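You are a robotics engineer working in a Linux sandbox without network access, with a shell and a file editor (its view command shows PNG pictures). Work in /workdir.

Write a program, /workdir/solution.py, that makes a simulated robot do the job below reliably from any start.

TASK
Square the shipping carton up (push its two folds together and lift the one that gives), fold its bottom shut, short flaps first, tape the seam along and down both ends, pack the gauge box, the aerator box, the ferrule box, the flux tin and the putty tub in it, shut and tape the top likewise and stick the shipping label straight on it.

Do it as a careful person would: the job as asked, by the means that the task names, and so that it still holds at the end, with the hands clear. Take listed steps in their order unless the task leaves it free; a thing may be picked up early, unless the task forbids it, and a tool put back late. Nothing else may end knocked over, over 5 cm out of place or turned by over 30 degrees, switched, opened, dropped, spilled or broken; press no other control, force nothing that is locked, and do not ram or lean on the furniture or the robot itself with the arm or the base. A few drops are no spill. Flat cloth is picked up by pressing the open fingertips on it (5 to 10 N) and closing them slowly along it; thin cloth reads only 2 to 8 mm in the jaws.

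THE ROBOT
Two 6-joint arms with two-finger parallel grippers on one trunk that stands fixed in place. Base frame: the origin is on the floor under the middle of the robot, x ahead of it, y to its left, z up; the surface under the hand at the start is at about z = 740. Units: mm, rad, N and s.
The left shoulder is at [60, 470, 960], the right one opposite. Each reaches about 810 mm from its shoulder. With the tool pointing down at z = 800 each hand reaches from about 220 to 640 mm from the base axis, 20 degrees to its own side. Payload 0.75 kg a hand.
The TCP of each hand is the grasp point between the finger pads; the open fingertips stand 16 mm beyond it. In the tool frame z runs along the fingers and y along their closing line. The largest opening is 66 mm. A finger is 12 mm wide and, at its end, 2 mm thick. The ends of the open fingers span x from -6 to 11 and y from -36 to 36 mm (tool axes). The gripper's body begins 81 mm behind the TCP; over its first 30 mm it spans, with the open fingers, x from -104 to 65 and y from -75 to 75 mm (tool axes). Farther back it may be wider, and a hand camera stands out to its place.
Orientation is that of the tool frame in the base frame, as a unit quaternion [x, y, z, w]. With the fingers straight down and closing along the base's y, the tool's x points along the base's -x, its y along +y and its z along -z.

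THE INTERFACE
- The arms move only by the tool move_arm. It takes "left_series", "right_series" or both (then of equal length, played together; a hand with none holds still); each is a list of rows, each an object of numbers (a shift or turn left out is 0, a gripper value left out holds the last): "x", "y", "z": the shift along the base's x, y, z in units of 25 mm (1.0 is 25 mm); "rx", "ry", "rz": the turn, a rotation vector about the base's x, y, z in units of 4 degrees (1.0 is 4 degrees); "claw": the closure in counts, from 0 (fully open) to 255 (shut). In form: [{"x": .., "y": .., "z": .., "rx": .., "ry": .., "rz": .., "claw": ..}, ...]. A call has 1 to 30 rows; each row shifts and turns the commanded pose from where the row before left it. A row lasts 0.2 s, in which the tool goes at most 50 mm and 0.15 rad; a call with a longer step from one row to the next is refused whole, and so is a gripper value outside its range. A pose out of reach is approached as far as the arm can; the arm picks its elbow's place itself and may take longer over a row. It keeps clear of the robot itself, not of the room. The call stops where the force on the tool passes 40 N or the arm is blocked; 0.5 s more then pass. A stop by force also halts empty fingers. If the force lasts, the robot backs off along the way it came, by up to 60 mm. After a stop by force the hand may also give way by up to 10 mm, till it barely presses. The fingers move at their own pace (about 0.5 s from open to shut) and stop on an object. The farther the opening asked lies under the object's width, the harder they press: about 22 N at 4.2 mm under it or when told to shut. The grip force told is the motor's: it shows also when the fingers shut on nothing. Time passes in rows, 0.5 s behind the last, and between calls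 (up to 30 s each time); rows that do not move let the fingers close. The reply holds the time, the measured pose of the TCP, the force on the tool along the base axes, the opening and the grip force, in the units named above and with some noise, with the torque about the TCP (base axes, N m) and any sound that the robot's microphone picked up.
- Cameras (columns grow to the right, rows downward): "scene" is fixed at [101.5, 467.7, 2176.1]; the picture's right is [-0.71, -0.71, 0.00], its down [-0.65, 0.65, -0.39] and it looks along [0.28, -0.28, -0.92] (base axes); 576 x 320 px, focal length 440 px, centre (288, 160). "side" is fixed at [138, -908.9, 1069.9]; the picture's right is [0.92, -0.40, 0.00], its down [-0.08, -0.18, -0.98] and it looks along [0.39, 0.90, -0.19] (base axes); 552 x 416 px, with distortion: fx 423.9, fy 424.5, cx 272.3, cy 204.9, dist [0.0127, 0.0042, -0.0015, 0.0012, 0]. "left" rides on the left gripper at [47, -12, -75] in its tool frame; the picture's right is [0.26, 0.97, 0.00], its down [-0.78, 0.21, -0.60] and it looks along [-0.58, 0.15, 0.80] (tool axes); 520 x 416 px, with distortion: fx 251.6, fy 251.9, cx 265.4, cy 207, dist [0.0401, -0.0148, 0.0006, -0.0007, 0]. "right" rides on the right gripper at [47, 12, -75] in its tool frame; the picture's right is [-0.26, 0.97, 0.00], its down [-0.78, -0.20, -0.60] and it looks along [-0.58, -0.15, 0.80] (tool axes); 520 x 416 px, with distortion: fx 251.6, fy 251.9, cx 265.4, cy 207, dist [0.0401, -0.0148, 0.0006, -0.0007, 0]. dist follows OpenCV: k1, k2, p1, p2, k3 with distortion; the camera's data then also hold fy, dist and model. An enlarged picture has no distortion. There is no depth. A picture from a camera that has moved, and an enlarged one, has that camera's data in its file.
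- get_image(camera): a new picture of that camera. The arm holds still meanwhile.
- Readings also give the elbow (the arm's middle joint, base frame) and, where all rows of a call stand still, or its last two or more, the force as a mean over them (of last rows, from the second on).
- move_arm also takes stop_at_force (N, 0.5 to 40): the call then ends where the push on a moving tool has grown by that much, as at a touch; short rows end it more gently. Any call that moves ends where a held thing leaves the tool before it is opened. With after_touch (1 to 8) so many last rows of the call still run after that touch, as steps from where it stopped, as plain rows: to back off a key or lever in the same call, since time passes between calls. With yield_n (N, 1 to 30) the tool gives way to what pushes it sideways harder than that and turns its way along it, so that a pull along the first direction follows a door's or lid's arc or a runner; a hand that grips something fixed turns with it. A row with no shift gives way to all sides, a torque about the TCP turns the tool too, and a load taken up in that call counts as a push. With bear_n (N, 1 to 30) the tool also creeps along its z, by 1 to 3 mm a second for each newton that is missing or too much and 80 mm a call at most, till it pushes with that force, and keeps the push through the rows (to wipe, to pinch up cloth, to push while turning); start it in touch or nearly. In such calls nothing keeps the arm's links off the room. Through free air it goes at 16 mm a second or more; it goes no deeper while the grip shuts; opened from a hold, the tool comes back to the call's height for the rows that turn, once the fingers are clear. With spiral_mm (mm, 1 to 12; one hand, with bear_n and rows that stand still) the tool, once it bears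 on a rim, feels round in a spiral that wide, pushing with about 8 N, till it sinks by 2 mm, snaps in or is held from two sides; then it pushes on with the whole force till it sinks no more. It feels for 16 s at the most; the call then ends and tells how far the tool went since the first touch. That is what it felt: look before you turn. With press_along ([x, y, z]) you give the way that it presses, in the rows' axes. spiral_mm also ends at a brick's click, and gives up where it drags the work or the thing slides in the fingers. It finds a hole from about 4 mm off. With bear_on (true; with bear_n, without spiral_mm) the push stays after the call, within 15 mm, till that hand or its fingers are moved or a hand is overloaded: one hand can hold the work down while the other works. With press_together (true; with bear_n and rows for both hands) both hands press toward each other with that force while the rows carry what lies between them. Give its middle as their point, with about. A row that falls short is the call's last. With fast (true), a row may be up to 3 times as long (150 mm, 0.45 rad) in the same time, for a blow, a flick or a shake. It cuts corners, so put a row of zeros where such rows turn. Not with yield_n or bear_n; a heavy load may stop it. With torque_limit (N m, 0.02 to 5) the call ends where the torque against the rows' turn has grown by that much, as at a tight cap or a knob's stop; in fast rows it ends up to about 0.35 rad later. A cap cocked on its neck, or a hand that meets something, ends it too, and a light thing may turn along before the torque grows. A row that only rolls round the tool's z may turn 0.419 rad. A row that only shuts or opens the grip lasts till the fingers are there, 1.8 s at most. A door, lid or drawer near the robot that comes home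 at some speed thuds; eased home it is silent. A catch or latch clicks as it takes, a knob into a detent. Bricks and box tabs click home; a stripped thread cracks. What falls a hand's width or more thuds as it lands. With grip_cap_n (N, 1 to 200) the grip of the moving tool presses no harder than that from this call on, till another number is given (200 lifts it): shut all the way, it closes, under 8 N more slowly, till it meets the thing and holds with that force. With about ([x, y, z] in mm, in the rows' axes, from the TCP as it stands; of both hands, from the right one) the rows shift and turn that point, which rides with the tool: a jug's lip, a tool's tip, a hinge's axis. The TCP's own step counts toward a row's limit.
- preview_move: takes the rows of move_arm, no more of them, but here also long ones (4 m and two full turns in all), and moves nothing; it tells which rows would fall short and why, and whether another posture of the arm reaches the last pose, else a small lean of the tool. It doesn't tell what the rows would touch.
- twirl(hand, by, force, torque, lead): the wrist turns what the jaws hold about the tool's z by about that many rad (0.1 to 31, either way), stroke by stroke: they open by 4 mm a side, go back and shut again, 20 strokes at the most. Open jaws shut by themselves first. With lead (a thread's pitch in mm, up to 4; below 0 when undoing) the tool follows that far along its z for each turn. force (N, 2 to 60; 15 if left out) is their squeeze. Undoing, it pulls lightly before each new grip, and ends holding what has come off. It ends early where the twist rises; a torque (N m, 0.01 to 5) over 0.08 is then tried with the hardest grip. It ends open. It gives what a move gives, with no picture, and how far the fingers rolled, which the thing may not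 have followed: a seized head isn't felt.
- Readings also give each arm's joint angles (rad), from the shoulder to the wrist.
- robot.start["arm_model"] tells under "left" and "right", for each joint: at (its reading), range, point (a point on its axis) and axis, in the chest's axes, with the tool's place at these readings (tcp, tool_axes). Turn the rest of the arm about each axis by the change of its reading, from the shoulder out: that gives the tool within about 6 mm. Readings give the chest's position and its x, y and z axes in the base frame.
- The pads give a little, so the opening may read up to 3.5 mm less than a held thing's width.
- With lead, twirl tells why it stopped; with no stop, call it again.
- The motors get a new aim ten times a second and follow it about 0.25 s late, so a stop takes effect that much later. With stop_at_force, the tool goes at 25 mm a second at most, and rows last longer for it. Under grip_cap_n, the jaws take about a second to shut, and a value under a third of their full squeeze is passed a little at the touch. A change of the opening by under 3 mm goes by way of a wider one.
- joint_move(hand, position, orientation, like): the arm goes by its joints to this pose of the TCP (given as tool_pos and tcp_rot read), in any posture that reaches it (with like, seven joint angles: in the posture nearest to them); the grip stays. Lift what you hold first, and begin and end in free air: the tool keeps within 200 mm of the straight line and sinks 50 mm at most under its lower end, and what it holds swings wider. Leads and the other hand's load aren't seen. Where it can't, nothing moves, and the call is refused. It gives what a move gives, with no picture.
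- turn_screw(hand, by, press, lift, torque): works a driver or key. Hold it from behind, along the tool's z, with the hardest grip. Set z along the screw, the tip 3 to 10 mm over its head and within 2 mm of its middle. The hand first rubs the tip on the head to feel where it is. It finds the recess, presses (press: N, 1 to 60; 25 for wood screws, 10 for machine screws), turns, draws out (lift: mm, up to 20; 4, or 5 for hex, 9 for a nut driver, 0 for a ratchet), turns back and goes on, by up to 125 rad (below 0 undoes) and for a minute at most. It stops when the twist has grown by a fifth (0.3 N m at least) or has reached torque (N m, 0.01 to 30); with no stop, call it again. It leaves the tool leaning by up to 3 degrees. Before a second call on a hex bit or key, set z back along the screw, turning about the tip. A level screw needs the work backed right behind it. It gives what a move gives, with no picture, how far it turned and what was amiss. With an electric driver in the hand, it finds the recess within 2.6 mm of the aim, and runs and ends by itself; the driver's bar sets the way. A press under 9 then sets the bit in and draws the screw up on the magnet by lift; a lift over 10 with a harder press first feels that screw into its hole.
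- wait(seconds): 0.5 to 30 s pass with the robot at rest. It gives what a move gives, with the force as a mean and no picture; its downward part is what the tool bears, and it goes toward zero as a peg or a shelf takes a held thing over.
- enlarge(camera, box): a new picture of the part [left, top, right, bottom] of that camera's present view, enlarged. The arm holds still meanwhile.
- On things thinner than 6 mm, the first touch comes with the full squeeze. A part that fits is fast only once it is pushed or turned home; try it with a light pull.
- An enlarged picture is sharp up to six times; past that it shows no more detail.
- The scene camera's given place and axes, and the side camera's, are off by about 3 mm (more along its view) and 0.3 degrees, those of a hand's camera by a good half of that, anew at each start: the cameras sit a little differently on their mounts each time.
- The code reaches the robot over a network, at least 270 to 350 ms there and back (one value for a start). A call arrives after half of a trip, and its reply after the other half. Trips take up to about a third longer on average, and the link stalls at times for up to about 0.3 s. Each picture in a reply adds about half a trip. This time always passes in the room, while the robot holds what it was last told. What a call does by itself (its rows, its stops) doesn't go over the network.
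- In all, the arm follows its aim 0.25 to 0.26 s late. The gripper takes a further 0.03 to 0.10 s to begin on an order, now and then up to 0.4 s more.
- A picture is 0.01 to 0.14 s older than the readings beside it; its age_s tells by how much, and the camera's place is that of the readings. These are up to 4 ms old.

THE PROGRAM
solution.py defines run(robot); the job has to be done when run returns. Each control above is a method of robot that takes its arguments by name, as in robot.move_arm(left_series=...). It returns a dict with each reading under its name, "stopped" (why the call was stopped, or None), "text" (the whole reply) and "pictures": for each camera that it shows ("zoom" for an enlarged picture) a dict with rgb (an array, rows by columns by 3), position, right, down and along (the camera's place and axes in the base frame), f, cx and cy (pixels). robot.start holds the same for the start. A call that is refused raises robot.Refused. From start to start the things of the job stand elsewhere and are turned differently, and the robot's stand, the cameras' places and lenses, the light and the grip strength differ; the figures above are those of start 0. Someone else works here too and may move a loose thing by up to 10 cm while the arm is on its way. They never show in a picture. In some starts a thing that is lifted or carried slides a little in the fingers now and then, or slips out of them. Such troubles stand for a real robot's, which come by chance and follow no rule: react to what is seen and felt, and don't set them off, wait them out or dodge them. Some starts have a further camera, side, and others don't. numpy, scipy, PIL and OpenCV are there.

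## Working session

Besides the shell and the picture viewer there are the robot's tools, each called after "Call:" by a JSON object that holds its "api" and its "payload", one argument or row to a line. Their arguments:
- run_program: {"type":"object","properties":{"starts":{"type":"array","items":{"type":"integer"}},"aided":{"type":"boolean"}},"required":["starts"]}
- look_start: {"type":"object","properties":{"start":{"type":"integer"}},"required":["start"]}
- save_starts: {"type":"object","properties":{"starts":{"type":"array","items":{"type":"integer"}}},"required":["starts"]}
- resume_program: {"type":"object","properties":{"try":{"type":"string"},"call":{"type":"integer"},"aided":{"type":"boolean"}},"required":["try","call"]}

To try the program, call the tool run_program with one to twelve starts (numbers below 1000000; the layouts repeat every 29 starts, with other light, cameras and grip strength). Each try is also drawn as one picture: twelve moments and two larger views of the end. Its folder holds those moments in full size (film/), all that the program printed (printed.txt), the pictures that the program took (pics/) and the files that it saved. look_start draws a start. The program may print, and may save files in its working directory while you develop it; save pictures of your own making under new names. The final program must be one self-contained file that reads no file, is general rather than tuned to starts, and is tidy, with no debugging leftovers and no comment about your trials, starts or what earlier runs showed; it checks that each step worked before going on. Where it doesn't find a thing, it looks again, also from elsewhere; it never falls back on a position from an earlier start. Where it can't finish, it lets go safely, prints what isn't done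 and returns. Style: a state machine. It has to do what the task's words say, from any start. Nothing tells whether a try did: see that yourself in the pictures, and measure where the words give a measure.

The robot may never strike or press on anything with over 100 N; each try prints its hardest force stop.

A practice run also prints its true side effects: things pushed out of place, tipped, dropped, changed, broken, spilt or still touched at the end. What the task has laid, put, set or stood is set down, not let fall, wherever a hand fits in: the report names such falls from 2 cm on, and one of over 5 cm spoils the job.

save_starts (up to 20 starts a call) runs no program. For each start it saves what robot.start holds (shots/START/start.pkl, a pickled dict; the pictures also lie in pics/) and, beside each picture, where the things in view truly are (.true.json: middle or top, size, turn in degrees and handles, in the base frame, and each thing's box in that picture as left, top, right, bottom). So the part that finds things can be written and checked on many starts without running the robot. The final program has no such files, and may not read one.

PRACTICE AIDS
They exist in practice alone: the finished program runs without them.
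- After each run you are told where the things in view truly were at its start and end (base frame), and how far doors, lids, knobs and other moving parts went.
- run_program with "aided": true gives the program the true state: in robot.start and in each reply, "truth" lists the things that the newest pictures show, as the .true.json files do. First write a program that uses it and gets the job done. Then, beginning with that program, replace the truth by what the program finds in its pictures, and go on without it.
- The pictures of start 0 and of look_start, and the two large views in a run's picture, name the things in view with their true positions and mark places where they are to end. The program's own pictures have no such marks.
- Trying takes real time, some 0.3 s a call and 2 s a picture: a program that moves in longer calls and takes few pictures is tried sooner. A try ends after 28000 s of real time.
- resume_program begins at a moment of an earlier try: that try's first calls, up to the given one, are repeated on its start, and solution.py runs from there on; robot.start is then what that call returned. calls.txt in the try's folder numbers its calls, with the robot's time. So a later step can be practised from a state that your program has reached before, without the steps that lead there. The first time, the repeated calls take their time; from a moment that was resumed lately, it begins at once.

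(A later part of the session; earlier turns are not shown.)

```bash
cd /workdir && cat fin/d_things.py fin/h_square.py
```

```text
# ---------------------------------------------------------------- the things of the job

LONG, SHORT, FLAP, BOARD = 240.0, 170.0, 85.0, 3.5   # the carton's inner length and width, a flap's depth
LONG_WALL, SHORT_WALL = 101.0, 94.0                  # the walls' heights
END, SIDE = (LONG + BOARD) / 2, (SHORT + BOARD) / 2  # from the carton's middle to the hinges of its flaps
RIM_ON_FLAPS, RIM_ON_BOTTOM = TABLE + FLAP + LONG_WALL, TABLE + BOARD / 2 + LONG_WALL
LABEL, FEEDER = vec(114, 76, 0.4), vec(120, 118, 75)
SIGNBOARD = vec(150, 420, 265)
ROLL, ROLLER = vec(131.5, 26, 0), vec(235, -33.5, 0)   # from the middle of the gun's handle, which points along x
HANDLE = np.vstack([vec(8, 0, 0) + CUBE * (63, *half) for half in ((11, 12), (7, 16))])
GUN_LEVEL = TABLE + 29
# Balls that fill the gun, from its roller.
GUN_BALLS = np.array([[0, 0, w, 13] for w in (-16, 0, 16)] + [[-30, 15, w, 18] for w in (-12, 12)]
                     + [[-105 + 28 * cos(a), 59.5 + 28 * sin(a), 0, 28] for a in range(0, 360, 45)]
                     + [[s, 33.5, 0, 16] for s in range(-290, -160, 30)], float)
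CIRCLE = np.array([[cos(a), sin(a), z] for a in range(0, 360, 12) for z in (-1, 1)])

Item = namedtuple('Item', 'colour size round')
ITEMS = {'gauge box': Item('green', vec(78, 54, 36), False), 'aerator box': Item('blue', vec(60, 45, 30), False),
         'ferrule box': Item('purple', vec(70, 40, 28), False), 'flux tin': Item('red', vec(54, 54, 24), True),
         'putty tub': Item('yellow', vec(54, 54, 38), True)}


class Frame:
    """A place with a heading: u runs along it, v to the left of it."""

    def __init__(self, origin, yaw):
        self.origin, self.yaw = np.asarray(origin, float), float(yaw)
        self.u, self.v = heading(yaw), heading(yaw + 90)

    def at(self, i, j, z=0.0):
        return self.origin + i * self.u + j * self.v + z * Z

    def of(self, p):
        return (p - self.origin) @ rot(Z, self.yaw)

    def toward(self, other, t):
        return Frame(self.origin + t * (other.origin - self.origin), self.yaw + t * wrap(other.yaw - self.yaw))

    def apart(self, other, lever=120):
        """By how much a point at the lever's end differs between two frames."""
        return norm(self.origin - other.origin) + lever * abs(math.radians(wrap(self.yaw - other.yaw)))

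    def box(self, centre, size):
        return upright(self.at(*centre), self.yaw, size)


# A shape turns numbers (x, y, heading, ...) into convex parts, each given by its corners.

def carton_parts(centre, a, w, t, skew, upper, lower):
    """Long walls along a and facing w, the short ones at the skew to them; t points to the upper flaps."""
    b, n = a * cos(skew) + w * sin(skew), w * cos(skew) - a * sin(skew)
    walls = [(-LONG / 2 * a, b, n, SHORT, SHORT_WALL), (LONG / 2 * a, b, -n, SHORT, SHORT_WALL),
             (-SHORT / 2 * b, a, -w, LONG, LONG_WALL), (SHORT / 2 * b, a, w, LONG, LONG_WALL)]
    parts = []
    for (middle, along, out, length, height), *bends in zip(walls, upper, lower):
        middle = centre + middle + BOARD / 2 * out
        parts.append(middle + CUBE @ [along * length / 2, out * BOARD / 2, t * height / 2])
        for way, bend in zip((t, -t), bends):
            d, m = way * cos(bend) - out * sin(bend), out * cos(bend) + way * sin(bend)
            parts.append(middle + way * height / 2 + d * FLAP / 2
                         + CUBE @ [along * (length / 2 - BOARD), d * FLAP / 2, m * BOARD / 2])
    return parts


def lying_carton(x):
    """x: the middle of the wall that it lies on, its heading, and how far it is opened."""
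    at = Frame(level(x, TABLE + BOARD), x[2])
    return carton_parts(at.at(SHORT / 2 * cos(x[3]), 0, SHORT / 2 * sin(x[3])), at.u, Z, at.v, x[3], [0] * 4, [0] * 4)


def standing_carton(rim):
    """x: its middle, its heading, its skew, and the bends of the upper flaps at -u, +u, -v and +v."""
    lower = [0 if rim == RIM_ON_FLAPS else 90] * 4
    return lambda x: carton_parts(level(x, rim - LONG_WALL / 2), heading(x[2]), heading(x[2] + 90), Z, x[3], x[4:], lower)


def solid(size, foot=TABLE, corners_of=CUBE):
    return lambda x: [level(x, foot + size[2] / 2) + (corners_of * size / 2) @ rot(Z, x[2]).T]


def gun_parts(handle, R):
    return [handle + HANDLE @ R.T, handle + (ROLL + CIRCLE * (53.5, 53.5, 24)) @ R.T]


def lying_gun(x):
    return gun_parts(level(x, GUN_LEVEL), rot(Z, x[2]))


def gun_bulk(x):
    return lying_gun(x) + [corners(Frame(level(x, GUN_LEVEL), x[2]).box((200, -15, 0), (100, 70, 58)))]


def feeder(x):
    return [corners(Frame(level(x, TABLE), x[2]).box((26, 0, FEEDER[2] / 2), FEEDER)), *solid(LABEL, TABLE + FEEDER[2])(x)]


def signboard(x):
    """x: the middle of its foot and the way that it leans."""
    at = Frame(level(x, TABLE), x[2])
    return [np.array([at.at(k * SIGNBOARD[0], j * SIGNBOARD[1], k * SIGNBOARD[2]) for k in (0, 1) for j in (-0.5, 0.5)])]


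# ---------------------------------------------------------------- squaring the carton up

STANDING_PLACE = Frame(vec(380, -30, TABLE), -90)
FOLDING_PLACE = Frame(vec(405, -95, TABLE), -28)


def pinch(h, centre, axes, skew, bend, along, slant, roll, back=0, gap=None):
    """The fingers on a short bottom flap, which they bend outward; axes: along the carton, to its top, across it."""
    a, t, w = axes.T
    b, out = a * cos(skew) + w * sin(skew), (w * cos(skew) - a * sin(skew)) * SIGN[h]
    hinge = centre - SIGN[h] * LONG / 2 * a + BOARD / 2 * out + along * b - SHORT_WALL / 2 * t
    R = aim((t * cos(bend[1]) - out * sin(bend[1])) * cos(slant) - b * sin(slant), x=-b * roll)
    return Pose(hinge + 62 * (out * sin(bend[0]) - t * cos(bend[0])) - back * R[:, 2], R, ZERO, gap)


class Squaring:
    """Opens the flat carton between the hands, stands it bottom up and bends its corners till it stays square."""

    ANGLES = (12, 18, 25, 33, 42, 52, 64, 76, 88, 100, 112)

    def __init__(self, rig, eye):
        self.rig, self.eye, self.carton = rig, eye, eye.things['carton']
        self.force = 9

    def stop(self, at, dip, j=0, out=0, up=0, push=ZERO):
        """The shut left hand against the fold that stays down."""
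        return touch(at.at(-LONG / 2 - 2 - out, j, 2 + up), aim(at.u * cos(dip) - Z * sin(dip), x=at.v), (2.5, 0, 16), push, 0)

    def fork(self, at, dip, j=0, out=0, up=0, push=ZERO, opened=2):
        """The open right hand against the fold that gives; as that rises, the fingertips go in under it."""
        toward = lambda a: at.u * cos(a) + Z * sin(a)
        fold = at.at(LONG / 2 + out, j, 4 + up) + SHORT * toward(opened)
        point = fold - np.interp(opened, (12, 60), (6, 30)) * toward(max(dip + 19, opened))
        return touch(point, aim(-toward(dip), x=at.u), (-4, 0, 16), push, OPEN)

    def clamps(self, h, at, goal):
        """Ways for a hand to get at its fold and to go with it."""
        hand = self.stop if h == LEFT else self.fork
        for dip, j in itertools.product((75, 62, 50, 86), (0, -45, 45, -90)):
            yield [hand(at, dip, j, 6, 90), hand(at, dip, j, 9, 12), hand(at, dip, j, 9),
                   *(hand(k, dip, j, push=4 * SIGN[h] * k.u - 1.5 * Z) for k in (at, Frame(at.toward(goal, 0.3).origin, at.yaw), goal)),
                   hand(goal, dip, j, 10, 3), hand(goal, dip, j, 10, 90)]

    def lane(self):
        """The room that the left hand needs beside the flat carton."""
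        return self.carton.frame().box((-LONG / 2 - 20, 0, 20), (70, 70, 60))

    def opening(self, at):
        force = self.force
        start = [self.fork(at, 60, out=15, up=90), self.fork(at, 60, out=15, up=20), self.fork(at, 60, out=10),
                 self.fork(at, 60, push=-4 * at.u)]
        lift = [self.fork(at, dip, push=-k * force * at.u, opened=a) for k, a, dip in ((0.7, 3, 62), (1, 4, 66), (1, 6, 72), (1, 8, 76))]
        arc = [self.fork(at, np.interp(a, (12, 38), (76, 45)), opened=a,
                         push=-force * np.interp(a, (12, 50), (1, 0.6)) * unit(at.u * (LONG + SHORT * cos(a)) + Z * SHORT * sin(a)))
               for a in self.ANGLES]
        return start, lift, arc

    def site(self):
        """The nearest to the best place for opening the carton that has room for it."""
        rig, now = self.rig, self.carton.frame()
        boxes = rig.obstacles(('carton', 'table', 'trunk'))
        rim = np.array([[i, j, 8] for i in range(-125, 301, 25) for j in (-137, -68, 0, 68, 137)])
        cost = lambda at: abs(at.origin[0] - 480) + 0.3 * abs(at.origin[1] + 40) + 3 * abs(at.yaw + 90) - 25 * (at is now)
        sites = [now] + [Frame(vec(x, y, TABLE), yaw) for x in range(495, 400, -15) for y in range(-70, 81, 30) for yaw in (-90, -97, -83)]
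        for at in sorted(sites, key=cost):
            if min(distance(at.origin + rim @ rot(Z, at.yaw).T, box).min() for box in boxes) > (2 if at is now else 10):
                start, lift, arc = self.opening(at)
                plans = {RIGHT: start + lift + arc, LEFT: [self.stop(at, 50, out=10, up=90), self.stop(at, 50)]}
                if all(rig.rate(h, plan, ('carton', 'table'))[0] > 0 for h, plan in plans.items()):
                    return at
        raise Trouble('there is no room to open the carton')

    def slide(self, goal):
        """Takes the flat carton to a place between the two hands."""
        rig, at = self.rig, self.carton.frame()
        plans = {}
        for h in SIDES:
            ways = list(self.clamps(h, at, goal))
            plans[h] = ways[rig.enter(h, *ways, but=('carton', 'table'), bias=0.004)]
        part = lambda i, k: {h: plan[i:k] for h, plan in plans.items()}
        self.confirm(at)
        rig.move(part(1, 2), step=20)
        rig.settle(*SIDES)
        rig.move(part(2, 4), step=6, still=1)
        rig.move(part(4, 6), step=12, turn=3, still=1)
        self.carton.x[:3] = *goal.origin[:2], goal.yaw
        self.eye.enter_up('carton')
        rig.move(part(6, 8), step=15)

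    def confirm(self, at):
        """Makes sure, with the hands over it, that the carton has not been moved."""
        if not self.eye.glance('carton', SCENE, 120) or self.carton.frame().apart(at) > 12:
            raise Trouble('the carton is no longer where it was')

    def open(self):
        """Pushes the folds together, lifts the one that gives past upright and holds it there till the creases set."""
        rig, at = self.rig, self.carton.frame()
        start, lift, arc = self.opening(at)
        rig.enter(LEFT, [self.stop(at, 50, out=10, up=90), self.stop(at, 50)])
        if self.carton.x[3] > 10:
            opened = self.carton.x[3]
            start, lift = [self.fork(at, 45, out=35, up=up, opened=opened) for up in (90, 20, 0)], []
            arc = arc[np.searchsorted(self.ANGLES[:-1], opened):]
        rig.enter(RIGHT, start + lift + arc)
        self.confirm(at)
        rig.move({LEFT: self.stop(at, 50, out=10, up=15), RIGHT: start[1]}, step=20)
        rig.settle(*SIDES)
        rig.go(LEFT, self.stop(at, 50, out=10, push=-2 * Z), self.stop(at, 50, out=-1, push=2 * at.u - 2 * Z), step=6)
        rig.go(LEFT, self.stop(at, 50, out=-1, push=8 * at.u - 18 * Z), step=10, still=1)
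        rig.go(RIGHT, *start[2:], step=6, still=1)
        if lift:
            rig.go(RIGHT, *lift, step=5, turn=2, still=1)
        rig.follow({RIGHT: arc}, step=10)
        rig.wait(12)
        back = [self.fork(at, 45, opened=a) for a in (95, 80, 65, 52)]
        rig.move({RIGHT: back, LEFT: self.stop(at, 50, push=-4 * Z)}, step=12)
        self.force = min(self.force + 4, 17)
        self.carton.become(lying_carton, (*at.origin[:2], at.yaw, 70), (20, 20, 5, 12), others=(85, 50, 25, 2))
        self.eye.enter_up('carton')
        rig.move({RIGHT: [shifted(back[-1], 40 * at.u + 20 * Z), shifted(back[-1], 60 * at.u + 130 * Z)],
                  LEFT: [self.stop(at, 50, out=15, up=15), self.stop(at, 50, out=50, up=150)]})

    def turned(self, h, start, k, hold, skew=None, lift=15, **more):
        """A hand's pose when the carton is at k on its way from lying to standing."""
        at, opened = start
        skew = np.interp(k, (0.3, 0.6, 1), (opened, max(opened, 70), 90)) if skew is None else skew
        turn = wrap(STANDING_PLACE.yaw - at.yaw) * k - 0.9 * max(0, skew - max(90, opened))
        axes = rot(Z, turn) @ rot(at.u, -90 * k) @ rot(Z, at.yaw)
        height = lift + (FLAP + LONG_WALL / 2) * sin(90 * k) + (BOARD + SHORT / 2 * sin(skew)) * cos(90 * k)
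        centre = at.at(SHORT / 2 * cos(opened), 0) * (1 - k) + STANDING_PLACE.origin * k + height * Z
        return pinch(h, centre, axes, skew, more.pop('bend', [15 + 5 * k * SIGN[h]] * 2), 25, *hold, **more)

    def stand(self):
        """Takes the half-open carton by its short bottom flaps, tips it up, overbends its corners and sets it down."""
        rig = self.rig
        start, holds = (self.carton.frame(), self.carton.x[3]), {}

        def reach(h, hold):
            first = lambda back: self.turned(h, start, 0, hold, lift=0, bend=(0, 12), back=back, gap=56)
            return [shifted(first(50), 70 * Z), first(50), first(0)]

        def both(*steps, **more):
            return {h: [self.turned(h, start, k, holds[h], skew, **more) for k, skew in steps] for h in SIDES}

        up, over = [(k, None) for k in (0, 0.15, 0.3, 0.5, 0.7, 0.85, 1)], [(1, skew) for skew in (102, 115, 128, 141)]
        for h in SIDES:
            options = list(itertools.product((5, 15, 10, 0, 20, 30, 40), (1, -1)))
            plans = [reach(h, hold) + [self.turned(h, start, k, hold, skew) for k, skew in up + over] for hold in options]
            holds[h] = options[rig.enter(h, *plans, but=('carton',))]
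        self.confirm(start[0])
        rig.move({h: reach(h, holds[h])[1] for h in SIDES}, step=20)
        rig.settle(*SIDES)
        rig.move({h: reach(h, holds[h])[2] for h in SIDES}, step=10, still=1)
        rig.move(both((0, None), lift=0, bend=(6, 12), gap=0), step=3, still=3)
        if not all(rig.holds(h, BOARD) for h in SIDES):
            raise Trouble('the fingers missed a flap')
        for h in SIDES:
            rig.arm[h].weight = 0.7
        rig.move(both(*up), step=15, turn=5)
        self.carton.become(standing_carton(RIM_ON_FLAPS), (*STANDING_PLACE.origin[:2], STANDING_PLACE.yaw, 88, -5, -5, 0, 0),
                           (20, 20, 6, 8, 6, 6, 3, 3))
        rig.move(both(*over), step=15, turn=5)
        rig.wait(12)
        rig.move(both(*over[::-1], (1, 90)), step=15, turn=5)
        self.release(both((1, 90), lift=-2))

    def release(self, poses):
        rig = self.rig
        for h in SIDES:
            rig.arm[h].weight = 0.0
        rig.move(poses, step=5, still=1)
        rig.grip(dict.fromkeys(SIDES, 45))
        self.eye.enter_up('carton')
        rig.move({h: shifted(rig.arm[h].goal, -55 * rig.arm[h].goal.R[:, 2])._replace(gap=None) for h in SIDES},
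                 step=15, must=False)

    def place(self):
        """Takes the standing carton by its short flaps to the place for folding, and squares it on the way."""
        rig, (at, skew), holds = self.rig, (self.carton.frame(), self.carton.x[3]), {}

        def pose(h, k, hold, lift=0, bend=1.0, skewed=None, **more):
            frame, lean_out = at.toward(FOLDING_PLACE, k), hold[0] * (0.7 + 0.3 * k)
            return pinch(h, frame.at(0, 0, FLAP + LONG_WALL / 2 + lift), np.column_stack([frame.u, -Z, frame.v]),
                         skew + (90 - skew) * k if skewed is None else skewed, (lean_out * bend, lean_out), 0, *hold[1:], **more)

        def plan(h, hold):
            return [pose(h, 0, hold, bend=0.3, back=back, gap=OPEN) for back in (75, 45, 0)] + [pose(h, k, hold, 12) for k in (0, 0.5, 1)]

        for h in SIDES:
            options = list(itertools.product((15, 5, 22), (-10, -20, 0), (1, -1)))
            holds[h] = options[rig.enter(h, *(plan(h, hold) for hold in options), but=('carton',), bias=0.002)]
        part = lambda i, k: {h: plan(h, holds[h])[i:k] for h in SIDES}
        rig.move(part(1, 2), step=20)
        rig.settle(*SIDES)
        rig.move(part(2, 3), step=10)
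        rig.grip(dict.fromkeys(SIDES, 0))
        if not all(rig.holds(h, BOARD) for h in SIDES):
            raise Trouble('the fingers missed a flap')
        rig.move(part(3, 6), step=12, turn=4)
        rig.settle(*SIDES, rounds=1)
        self.carton.x[:4] = *FOLDING_PLACE.origin[:2], FOLDING_PLACE.yaw, 88
        self.release({h: pose(h, 1, holds[h], -2) for h in SIDES})
```

```bash
cd /workdir && cat fin/e_sight.py fin/f_eye.py
```

```text
# ---------------------------------------------------------------- finding shapes in pictures

# Hue and its leeway, and the saturations between which a pixel comes to count, all against the table's grey.
COLOURS = {'brown': (63, 24, 0.12, 0.38), 'orange': (64, 12, 0.56, 0.72), 'red': (32, 14, 0.25, 0.6),
           'yellow': (78, 11, 0.5, 0.8), 'green': (162, 35, 0.12, 0.32), 'blue': (-115, 30, 0.16, 0.4),
           'purple': (-28, 30, 0.12, 0.3)}
UNSEEN = 0.35   # what a hidden pixel counts for in a search

Edges = namedtuple('Edges', 'a b t normal pixel')   # at t between two corners, the outline crosses this pixel
Fit = namedtuple('Fit', 'x match seen')             # the share of the visible outline that is met, the visible share


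def ramp(value, low, high):
    return np.clip((value - low) / (high - low), 0, 1)


def tint(rgb):
    logs = np.log(rgb.astype(np.float32) + 6)
    return np.stack([logs[..., 0] - logs[..., 1], (logs[..., 0] + logs[..., 1]) / 2 - logs[..., 2]], -1)


class Picture:
    """A pinhole picture; the columns of its camera's R are right, down and along."""

    def __init__(self, data):
        self.rgb = np.ascontiguousarray(data['rgb'])
        left, _, right = np.linalg.svd(np.column_stack([data['right'], data['down'], data['along']]))
        self.camera = self.reported = Pose(np.array(data['position'], float), left @ right)
        self.f, self.centre = float(data['f']), vec(data['cx'], data['cy']) - 0.5
        self.size = np.array(self.rgb.shape[1::-1])

    def pixel(self, points, camera=None):
        camera = camera or self.camera
        q = (points - camera.p) @ camera.R
        return q[..., :2] / np.maximum(q[..., 2:], 10) * self.f + self.centre

    def shows(self, pixels):
        return ((pixels >= 0) & (pixels <= self.size - 1)).all(-1)

    def scale(self, points):
        """Pixels to the millimetre at these points."""
        return self.f / np.maximum((points - self.camera.p) @ self.camera.R[:, 2], 30)

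    def sample(self, image, pixels, outside=0.0):
        return cv2.remap(image, pixels.astype(np.float32), None, cv2.INTER_LINEAR, borderValue=outside)

    def table(self, middle, reach):
        """The colours of the table, or of what hides it, round a point."""
        steps = np.linspace(-reach, reach, 40)
        pixels = self.pixel(np.stack(np.meshgrid(middle[0] + steps, middle[1] + steps, [TABLE]), -1)[:, :, 0])
        return self.sample(self.rgb, pixels)[self.shows(pixels)]

    def grey(self, middle, reach):
        """The table's tint: the commonest among the lighter pixels that are not brown."""
        colours = self.table(middle, reach)
        tints = tint(colours[colours.min(1) > 45])
        grey = np.median(tints[tints[:, 1] < np.percentile(tints[:, 1], 40)], 0)
        for _ in range(5):
            off = np.linalg.norm(tints - grey, axis=1)
            grey = tints[off <= max(0.06, off.min())].mean(0)
        return grey

    def lightness(self, grey, middle, reach, usual):
        """The table's lightness round a point."""
        colours = self.table(middle, reach)
        plain = colours[(np.linalg.norm(tint(colours) - grey, axis=1) < 0.15) & (colours.min(1) > 35)]
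        return float(np.percentile(plain.mean(1), 60)) if len(plain) > 40 else usual

    def develop(self, grey, lightness):
        """Works out hue, saturation and lightness against the table's."""
        smooth = cv2.GaussianBlur(self.rgb.astype(np.float32), (0, 0), 0.7)
        a, b = np.moveaxis(tint(smooth) - grey.astype(np.float32), -1, 0)
        self.hue, self.saturation, self.light = np.degrees(np.arctan2(b, a)), np.hypot(a, b), smooth.mean(2) / lightness
        self.dark = ((self.light < 0.56) & (self.saturation < 0.3) | (self.light < 0.17)).astype(np.float32)
        return self

    def share(self, *colours):
        """For each pixel, how far it is of one of the colours."""
        shares = []
        for colour in colours:
            if colour == 'white':
                shares.append(ramp(self.light, 1.2, 1.45) * ramp(self.saturation, 0.3, 0.2))
            else:
                hue, leeway, low, high = COLOURS[colour]
                shares.append(ramp(self.saturation, low, high) * ramp(self.light, 0.1, 0.2)
                              * ramp(np.abs(wrap(self.hue - hue)), 1.3 * leeway, 0.7 * leeway))
        return np.minimum(sum(shares), 1).astype(np.float32)

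    def cover(self, parts):
        return fill([self.pixel(part) for part in parts], self.size)


def fill(polygons, size):
    image = np.zeros(size[::-1], np.float32)
    for points in polygons:
        cv2.fillConvexPoly(image, cv2.convexHull(np.clip(points * 16, -1e6, 1e6).round().astype(np.int32)), 1, shift=4)
    return image


def search(picture, share, shape, x, reach, turns, cell):
    """The place and heading near x where the shape covers most of the colour and has least of it round about."""
    eye = picture.camera.p
    height = np.vstack(shape(x))[:, 2].mean()
    shadows = [[(eye[:2] - x[:2] + (part - eye)[:, :2] * (height - eye[2]) / (part[:, 2:] - eye[2])) / cell
                for part in shape(x + turn * np.eye(len(x))[2])] for turn in turns]
    n, m = int(np.abs(np.vstack(sum(shadows, []))).max()) + 7, (np.ones(2) * reach / cell).astype(int)
    spans = [x[i] + cell * np.arange(-n - m[i], n + m[i] + 1) for i in (0, 1)]
    pixels = picture.pixel(np.stack(np.meshgrid(*spans, [height]), -1)[:, :, 0])
    plan, sure = picture.sample(np.maximum(share, UNSEEN * picture.dark), pixels, UNSEEN), picture.sample(share, pixels)
    best = None
    for turn, shadow in zip(turns, shadows):
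        inside = fill([part + n for part in shadow], (2 * n + 1, 2 * n + 1))
        around = cv2.dilate(inside, np.ones((11, 11))) - inside
        marks = cv2.matchTemplate(plan, inside / inside.sum() - around / around.sum(), cv2.TM_CCORR)
        covered = cv2.matchTemplate(sure, inside / inside.sum(), cv2.TM_CCORR)
        marks = np.minimum(marks, 2 * covered)
        j, i = np.unravel_index(marks.argmax(), marks.shape)
        if best is None or marks[j, i] > best[0]:
            best = marks[j, i], x + np.r_[cell * (i - m[0]), cell * (j - m[1]), turn, np.zeros(len(x) - 3)]
    return best


def outline(picture, share, parts, reach):
    """Where the colour ends within reach of the parts' outline; how many points of it are in sight, and of how many."""
    points = np.vstack(parts)
    pixels, scale = picture.pixel(points), float(np.median(picture.scale(points)))
    found, first = [], 0
    for part in parts:
        hull = first + cv2.convexHull(pixels[first:first + len(part)].astype(np.float32), returnPoints=False)[:, 0]
        for a, b in zip(hull, np.roll(hull, -1)):
            n = math.ceil(norm(points[a] - points[b]) / 4 - 0.3)
            found += [(a, b, (i + 0.5) / n) for i in range(n)]
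        first += len(part)
    a, b, t = np.array(found).T
    a, b, t = a.astype(int), b.astype(int), t[:, None]
    middle, along = picture.pixel(points[a] * (1 - t) + points[b] * t), pixels[b] - pixels[a]
    normal = along[:, ::-1] * (1, -1) / (np.linalg.norm(along, axis=1, keepdims=True) + 1e-9)
    width, span = max(2, round(2 * scale)), max(2, round(reach * scale))
    free = picture.sample(picture.cover(parts), middle[:, None] + normal[:, None] * vec(2, 2 + width)[:, None]).max(1) < 0.2
    if not free.any():
        return Edges(a[free], b[free], t[free], normal[free], middle[free]), 0, 1
    a, b, t, middle, normal = a[free], b[free], t[free], middle[free], normal[free]
    lines = middle[:, None] + normal[:, None] * (np.arange(-span - width, span + width) + 0.5)[:, None]
    sums, dark = (np.pad(np.cumsum(values, 1), ((0, 0), (1, 0))) / width for values in
                  (picture.sample(share, lines), np.maximum(picture.sample(picture.dark, lines), ~picture.shows(lines))))
    inner, outer = sums[:, width:-width] - sums[:, :-2 * width], sums[:, 2 * width:] - sums[:, width:-width]
    hidden = dark[:, 2 * width:] - dark[:, width:-width] > 0.4
    steps = np.where(hidden, 0, inner - outer)
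    rows, k = np.arange(len(a)), (steps - 0.25 * np.abs(np.linspace(-1, 1, 2 * span + 1))).argmax(1)
    good = steps[rows, k] > 0.5
    offset = k - span + (inner + outer - 1)[rows, k] * width * 0.5
    edges = Edges(*(value[good] for value in (a, b, t, normal, middle + normal * offset[:, None])))
    return edges, int((good | ~hidden[:, span]).sum()), len(a)


def misfit(picture, edges, parts, camera=None):
    """By how many millimetres the parts' outline is off the edges."""
    points = np.vstack(parts)
    points = points[edges.a] * (1 - edges.t) + points[edges.b] * edges.t
    return ((picture.pixel(points, camera) - edges.pixel) * edges.normal).sum(1) / picture.scale(points)


def solve(errors, x, expected, spread, tolerance, rounds=3):
    """Robust least squares, with each number believed to lie within its spread of the expected value."""
    for _ in range(rounds):
        error = errors(x)
        slopes = np.column_stack([errors(x + step) - error for step in np.diag(spread / 100)]) * 100
        weighted = slopes.T * (0.3 / (1 + (error / tolerance) ** 2))
        x = x - spread * np.linalg.solve(weighted @ slopes + np.eye(len(x)), weighted @ error + (x - expected) / spread)
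    return x


def fit(picture, share, shape, x, spread, reaches=(10, 6, 4, 3), expected=None):
    """Draws a shape onto the edges of its colour."""
    expected, spread = x if expected is None else expected, np.array(spread, float)
    for reach in reaches:
        edges, visible, whole = outline(picture, share, shape(x), reach)
        if len(edges.a) < 6:
            return Fit(x, 0.0, 0.0)
        x = solve(lambda k: misfit(picture, edges, shape(k)), x, expected, spread, reach / 3)
    leeway = 1.5 + 0.5 / float(picture.scale(shape(x)[0][0]))
    return Fit(x, float((np.abs(misfit(picture, edges, shape(x))) < leeway).sum()) / visible, visible / whole)


# ---------------------------------------------------------------- looking for things

SCENE = 'scene'
CAMERA = vec(47, 0, -75)   # a hand's camera, in the tool's axes
RESTS = (vec(215, 400, 1000), vec(200, 190, 960))
LOOKOUTS = [vec(x, y, TABLE) for x in (400, 620) for y in (-450, -150, 150, 400)]


def remounted(camera, by):
    return Pose(camera.p + camera.R @ by[:3], camera.R @ spin(np.radians(by[3:])))


class Thing:
    """What a thing looks like, and the numbers of its shape: as last seen, or as expected till it is found."""

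    def __init__(self, name, colours, shape, x, spread, turns, bulk=None):
        self.name, self.colours, self.turns, self.found = name, colours, turns, False
        self.become(shape, x, spread, bulk)

    def become(self, shape, x, spread, bulk=None, others=()):
        """others: what else the numbers after its place and heading may be."""
        self.shape, self.x, self.spread, self.bulk, self.others = shape, np.array(x, float), spread, bulk or shape, others

    def frame(self, z=TABLE):
        return Frame(level(self.x, z), self.x[2])

    def points(self):
        return np.vstack(self.shape(self.x))

    def paint(self, picture):
        """The picture as it is to be read for this thing, and how far each pixel may belong to it."""
        share, scale = picture.share(*self.colours), min(float(picture.scale(self.points().mean(0))), 2.5)
        disc = lambda radius: cv2.getStructuringElement(cv2.MORPH_ELLIPSE, (2 * math.ceil(radius * scale) + 1,) * 2)
        if self.name not in ('carton', 'gun'):   # there is print on it
            near = cv2.dilate(cv2.morphologyEx(share, cv2.MORPH_OPEN, disc(1)), disc(30))
            share = np.minimum(share + near * picture.share('white' if self.name in ITEMS else 'brown'), 1)
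            share = cv2.morphologyEx(share, cv2.MORPH_CLOSE, disc(5 if self.name == 'signboard' else 2.5))
        if self.name == 'label':   # what is dark round it is its feeder, not an arm
            picture = copy.copy(picture)
            picture.dark = 0 * picture.dark
        return picture, share


class Eye:
    """Finds things. All places are as the scene camera has them; the arms are calibrated to agree."""

    def __init__(self, rig):
        self.rig = rig
        self.lens = {name: Picture(data) for name, data in rig.robot.start['pictures'].items()}
        self.table = {}   # its tint and lightness in each camera
        self.gauge(SCENE, self.lens[SCENE], vec(480, 0), 300)
        self.mount = {h: np.zeros(6) for h in SIDES}   # how a hand's camera sits off its given place
        tool = rig.arm[RIGHT].reading
        self.seat = Pose((self.lens[RIGHT].reported.p - tool.p) @ tool.R, tool.R.T @ self.lens[RIGHT].reported.R)
        self.things = {thing.name: thing for thing in (
            Thing('carton', ('brown',), lying_carton, (450, 0, -90, 2), (20, 20, 5, 0.1), range(-45, 46, 5)),
            Thing('signboard', ('white',), signboard, (700, 0, 0), (30, 30, 8), range(-32, 33, 8)),
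            Thing('gun', ('orange', 'red'), lying_gun, (400, -450, 0), (20, 20, 8), range(-180, 180, 10), gun_bulk),
            Thing('label', ('white',), solid(LABEL, TABLE + FEEDER[2]), (650, -380, 0), (20, 20, 8), range(-56, 57, 8), feeder),
            *(Thing(name, (item.colour,), solid(item.size, TABLE, CIRCLE if item.round else CUBE), (480, 230, 0),
                    (10, 10, 0.01 if item.round else 8), [0] if item.round else range(0, 180, 10))
              for name, item in ITEMS.items()))}

    def gauge(self, camera, picture, middle, reach):
        grey = picture.grey(middle, reach)
        self.table[camera] = grey, picture.lightness(grey, middle, reach, 105.0)

    def camera(self, h, picture, error=None, mount=None):
        """Where a hand's camera truly was."""
        return remounted(self.rig.arm[h].correct(picture.reported, picture.joints, error),
                         self.mount[h] if mount is None else mount)

    def look(self, camera, points, margin):
        """A new picture; that of the scene camera is enlarged round the points."""
        lens = self.lens[camera]
        low, high = np.zeros(2), lens.size
        if camera == SCENE:
            pixels = lens.pixel(np.vstack([points + margin * heading(a) for a in range(0, 360, 45)]))
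            low = np.clip(pixels.min(0), 0, lens.size - 60)
            high = np.clip(pixels.max(0), low + 60, lens.size)
        box = [int(k) for k in (*low, *high)]
        picture = Picture(self.rig.call('enlarge', camera=camera, box=box)['pictures']['zoom'])
        middle, reach = points.mean(0), max(np.ptp(points, axis=0).max() / 2 + margin, 150)
        if camera in SIDES:
            picture.joints = self.rig.arm[camera].joints
            picture.camera = self.camera(camera, picture)
        if camera not in self.table:
            self.gauge(camera, picture, middle, reach)
        grey, usual = self.table[camera]
        return picture.develop(grey, min(max(picture.lightness(grey, middle, reach, usual), 0.7 * usual), 1.15 * usual))

    def match(self, picture, thing, reach, turns):
        """The best fit of a thing within reach of its last place, if it is a good one."""
        (picture, share), size = thing.paint(picture), np.ptp(thing.points(), axis=0).max()
        for name in ('signboard', 'gun'):
            if name != thing.name and thing.name != 'carton' and self.things[name].found:
                share = share * (1 - picture.cover(self.things[name].shape(self.things[name].x)))
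        cell, best = 3 if size < 150 else 5, Fit(thing.x, 0.0, 0.0)
        for rest in (thing.x[3:], *thing.others):
            mark, x = search(picture, share, thing.shape, np.r_[thing.x[:3], rest], reach, turns, cell)
            found = fit(picture, share, thing.shape, x, thing.spread, (2.5 * cell, 6, 4, 3))
            if mark > 0.3 and found.seen > 0.5 and found.match > best.match:
                best = found
            if best.match > 0.85:
                break
        return best if best.match > (0.42 if thing.name in ITEMS else 0.6) else None

    def spot(self, name, picture, reach, anew=False):
        """Tells whether a picture shows the thing, and takes down where."""
        thing = self.things[name]
        anew = anew or not thing.found or len(thing.turns) == 1
        found = self.match(picture, thing, reach, thing.turns if anew else range(-24, 25, 4))
        if found:
            thing.x, thing.found = found.x, True
            self.enter_up(name)
        return bool(found)

    def enter_up(self, name):
        thing = self.things[name]
        self.rig.room[name] = [bounds(part) for part in thing.bulk(thing.x)]

    def glance(self, name, camera, reach, anew=False):
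        return self.spot(name, self.look(camera, self.things[name].points(), reach + 20), reach, anew)

    def find(self, name):
        """Looks for a thing: in the scene, again with the arms out of the way, and then from the hands."""
        thing, rig = self.things[name], self.rig
        if thing.found and self.glance(name, SCENE, 40):
            return thing.frame()
        free = [h for h in SIDES if not rig.arm[h].held]
        for rest in RESTS:
            self.rest(*free, where=rest)
            if self.glance(name, SCENE, 130 if thing.found and rest is RESTS[0] else 380, True):
                return thing.frame()
        for target in [thing.points().mean(0)] * thing.found + sorted(LOOKOUTS, key=lambda p: norm(p[:2] - thing.x[:2])):
            for h in free:
                views = self.views(h, target) if target[1] * SIGN[h] > -200 else []
                if views:
                    rig.travel(h, min(views, key=lambda q: np.abs(q - rig.arm[h].q).sum()))
                    rig.settle(h, rounds=1, within=0)
                    thing.x[:2] = target[:2]
                    seen = self.glance(name, h, 200, True)
                    self.rest(h)
                    if seen:
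                        return thing.frame()
                    break
        raise Trouble(f'the {name} is nowhere to be seen')

    def rest(self, *hands, where=RESTS[0]):
        """Takes hands out of the scene camera's view of the table."""
        for h in hands:
            p = where * vec(1, SIGN[h], 1)
            if norm(self.rig.arm[h].goal.p - p) > 20:
                self.rig.enter(h, *([Pose(p, aim(-Z, x=side * Y))] for side in (1, -1)))

    def views(self, h, target):
        """Postures in which a hand's camera sees a point from well above it."""
        found, boxes, other = [], self.rig.obstacles(), self.rig.arm[OTHER[h]].balls()
        for tilt, azimuth, roll in itertools.product((12, 28, 42), range(0, 360, 45), range(0, 360, 60)):
            way = heading(azimuth) * sin(tilt) - Z * cos(tilt)
            pose = touch(target - 330 * way, aim(way, x=heading(roll)) @ rot(Y, 22), CAMERA)
            found += [q for q in postures(h, pose)[:1] if slack(q) > 0.2 and clearance(arm_balls(h, q, OPEN), boxes, other) > 50]
        return found

    def calibrate(self, h):
        """Finds how far an arm's readings are off, from varied views of the flat carton and of what lies beside it."""
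        rig, carton = self.rig, self.things['carton']
        before = self.find('carton')
        beside = [thing.points().mean(0) for thing in self.things.values()
                  if thing.found and thing.name in (ITEMS if h == LEFT else ('gun', 'label'))]
        chosen, pictures = [], []
        for target, count in ((carton.points().mean(0), 5), (np.mean(beside or [carton.points().mean(0)], 0), 3)):
            views = np.array(self.views(h, target))
            for _ in range(count):
                apart = [np.linalg.norm(views - q, axis=1) for q, _ in chosen or [(rig.arm[h].q, None)]]
                chosen.append((views[np.min(apart, 0).argmax()], count == 5))
        while chosen:
            chosen.sort(key=lambda view: -np.abs(view[0] - rig.arm[h].q).max())
            q, centred = chosen.pop()
            rig.travel(h, q, OPEN)
            rig.wait(0.5)
            pictures.append((self.look(h, carton.points(), 100), centred))
        self.rest(h)
        if self.find('carton').apart(before) > 5:
            raise Trouble('the carton was moved during the calibration')
        self.adjust(h, pictures)

    def adjust(self, h, pictures):
        """Fits the errors of an arm and of its camera so that the pictures show the things where they are."""
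        carton, arm = self.things['carton'], self.rig.arm[h]
        things = [thing for thing in self.things.values() if thing.found and thing.name != 'signboard']
        shapes = {thing: thing.shape(thing.x) for thing in things}
        painted = {(p, thing): thing.paint(p) for p, _ in pictures for thing in things
                   if thing is carton or p.shows(p.pixel(thing.points().mean(0)))}
        edges = {}
        for p in (p for p, centred in pictures if centred):
            x = search(*painted[p, carton], carton.shape, carton.x, 70, range(-12, 13, 3), 5)[1]
            x = fit(*painted[p, carton], carton.shape, x, carton.spread, (16, 12)).x
            edges[p, carton] = outline(*painted[p, carton], carton.shape(x), 14)[0]

        def errors(k):
            cameras = {p: self.camera(h, p, k[:9], k[9:15]) for p, _ in pictures}
            shapes[carton] = carton.shape(carton.x + vec(0, 0, k[15], 0))
            return np.concatenate([misfit(p, found, shapes[thing], cameras[p]) for (p, thing), found in edges.items()]) / 2

        spread = vec(*[2.5] * 6, 8, 8, 4, *[1.5] * 3, *[0.2] * 3, 0.4)
        e = solve(errors, 0 * spread, 0 * spread, spread, 15, 4)
        for reach in (12, 8, 6, 4, 3):
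            for (p, thing), (shown, share) in painted.items():
                p.camera = shown.camera = self.camera(h, p, e[:9], e[9:15])
                if (p, thing) in edges or reach < 10:
                    edges[p, thing] = outline(shown, share, shapes[thing], reach)[0]
            e = solve(errors, e, 0 * e, spread, reach / 6)
        if len(errors(e)) < 500 or np.median(np.abs(errors(e))) > 0.6:
            raise Trouble(f'the views from the {h} hand do not agree')
        arm.recalibrate(e[:9])
        self.mount[h] = e[9:15]

    def held_gun(self, axes, grip):
        """The roller's place and the gun's axes in the right tool's, if it was gripped with these axes at this point."""
        picture = self.look(RIGHT, np.array([level(self.rig.arm[RIGHT].goal.p, TABLE)]), 200)
        picture.camera = remounted(self.seat, self.mount[RIGHT])
        shares, spread = (picture.share('red'), picture.share('orange')), vec(8, 1, 5, 1.5, 8, 1.5)

        def seat(x):
            R = axes @ spin(np.radians(x[3:]))
            return R @ (x[:3] - grip), R

        fits = []
        for droop in (2, 12, 22, 32):
            x = expected = vec(0, 0, 0, 0, droop, 0)
            for reach in (10, 8, 6, 4, 3, 2):
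                edges = [outline(picture, share, [part], reach)[0] for share, part in zip(shares, gun_parts(*seat(x)))]
                errors = lambda k: np.concatenate([misfit(picture, found, [part])
                                                   for found, part in zip(edges, gun_parts(*seat(k)))])
                x = solve(errors, x, expected, spread, reach / 4)
            fits.append((np.clip(1 - np.abs(errors(x)), 0, 1).sum(), x))
        mark, x = max(fits, key=lambda found: found[0])
        if mark < 20:
            raise Trouble('the tape gun is not to be seen in the fingers')
        handle, R = seat(x)
        return handle + R @ ROLLER, R
```

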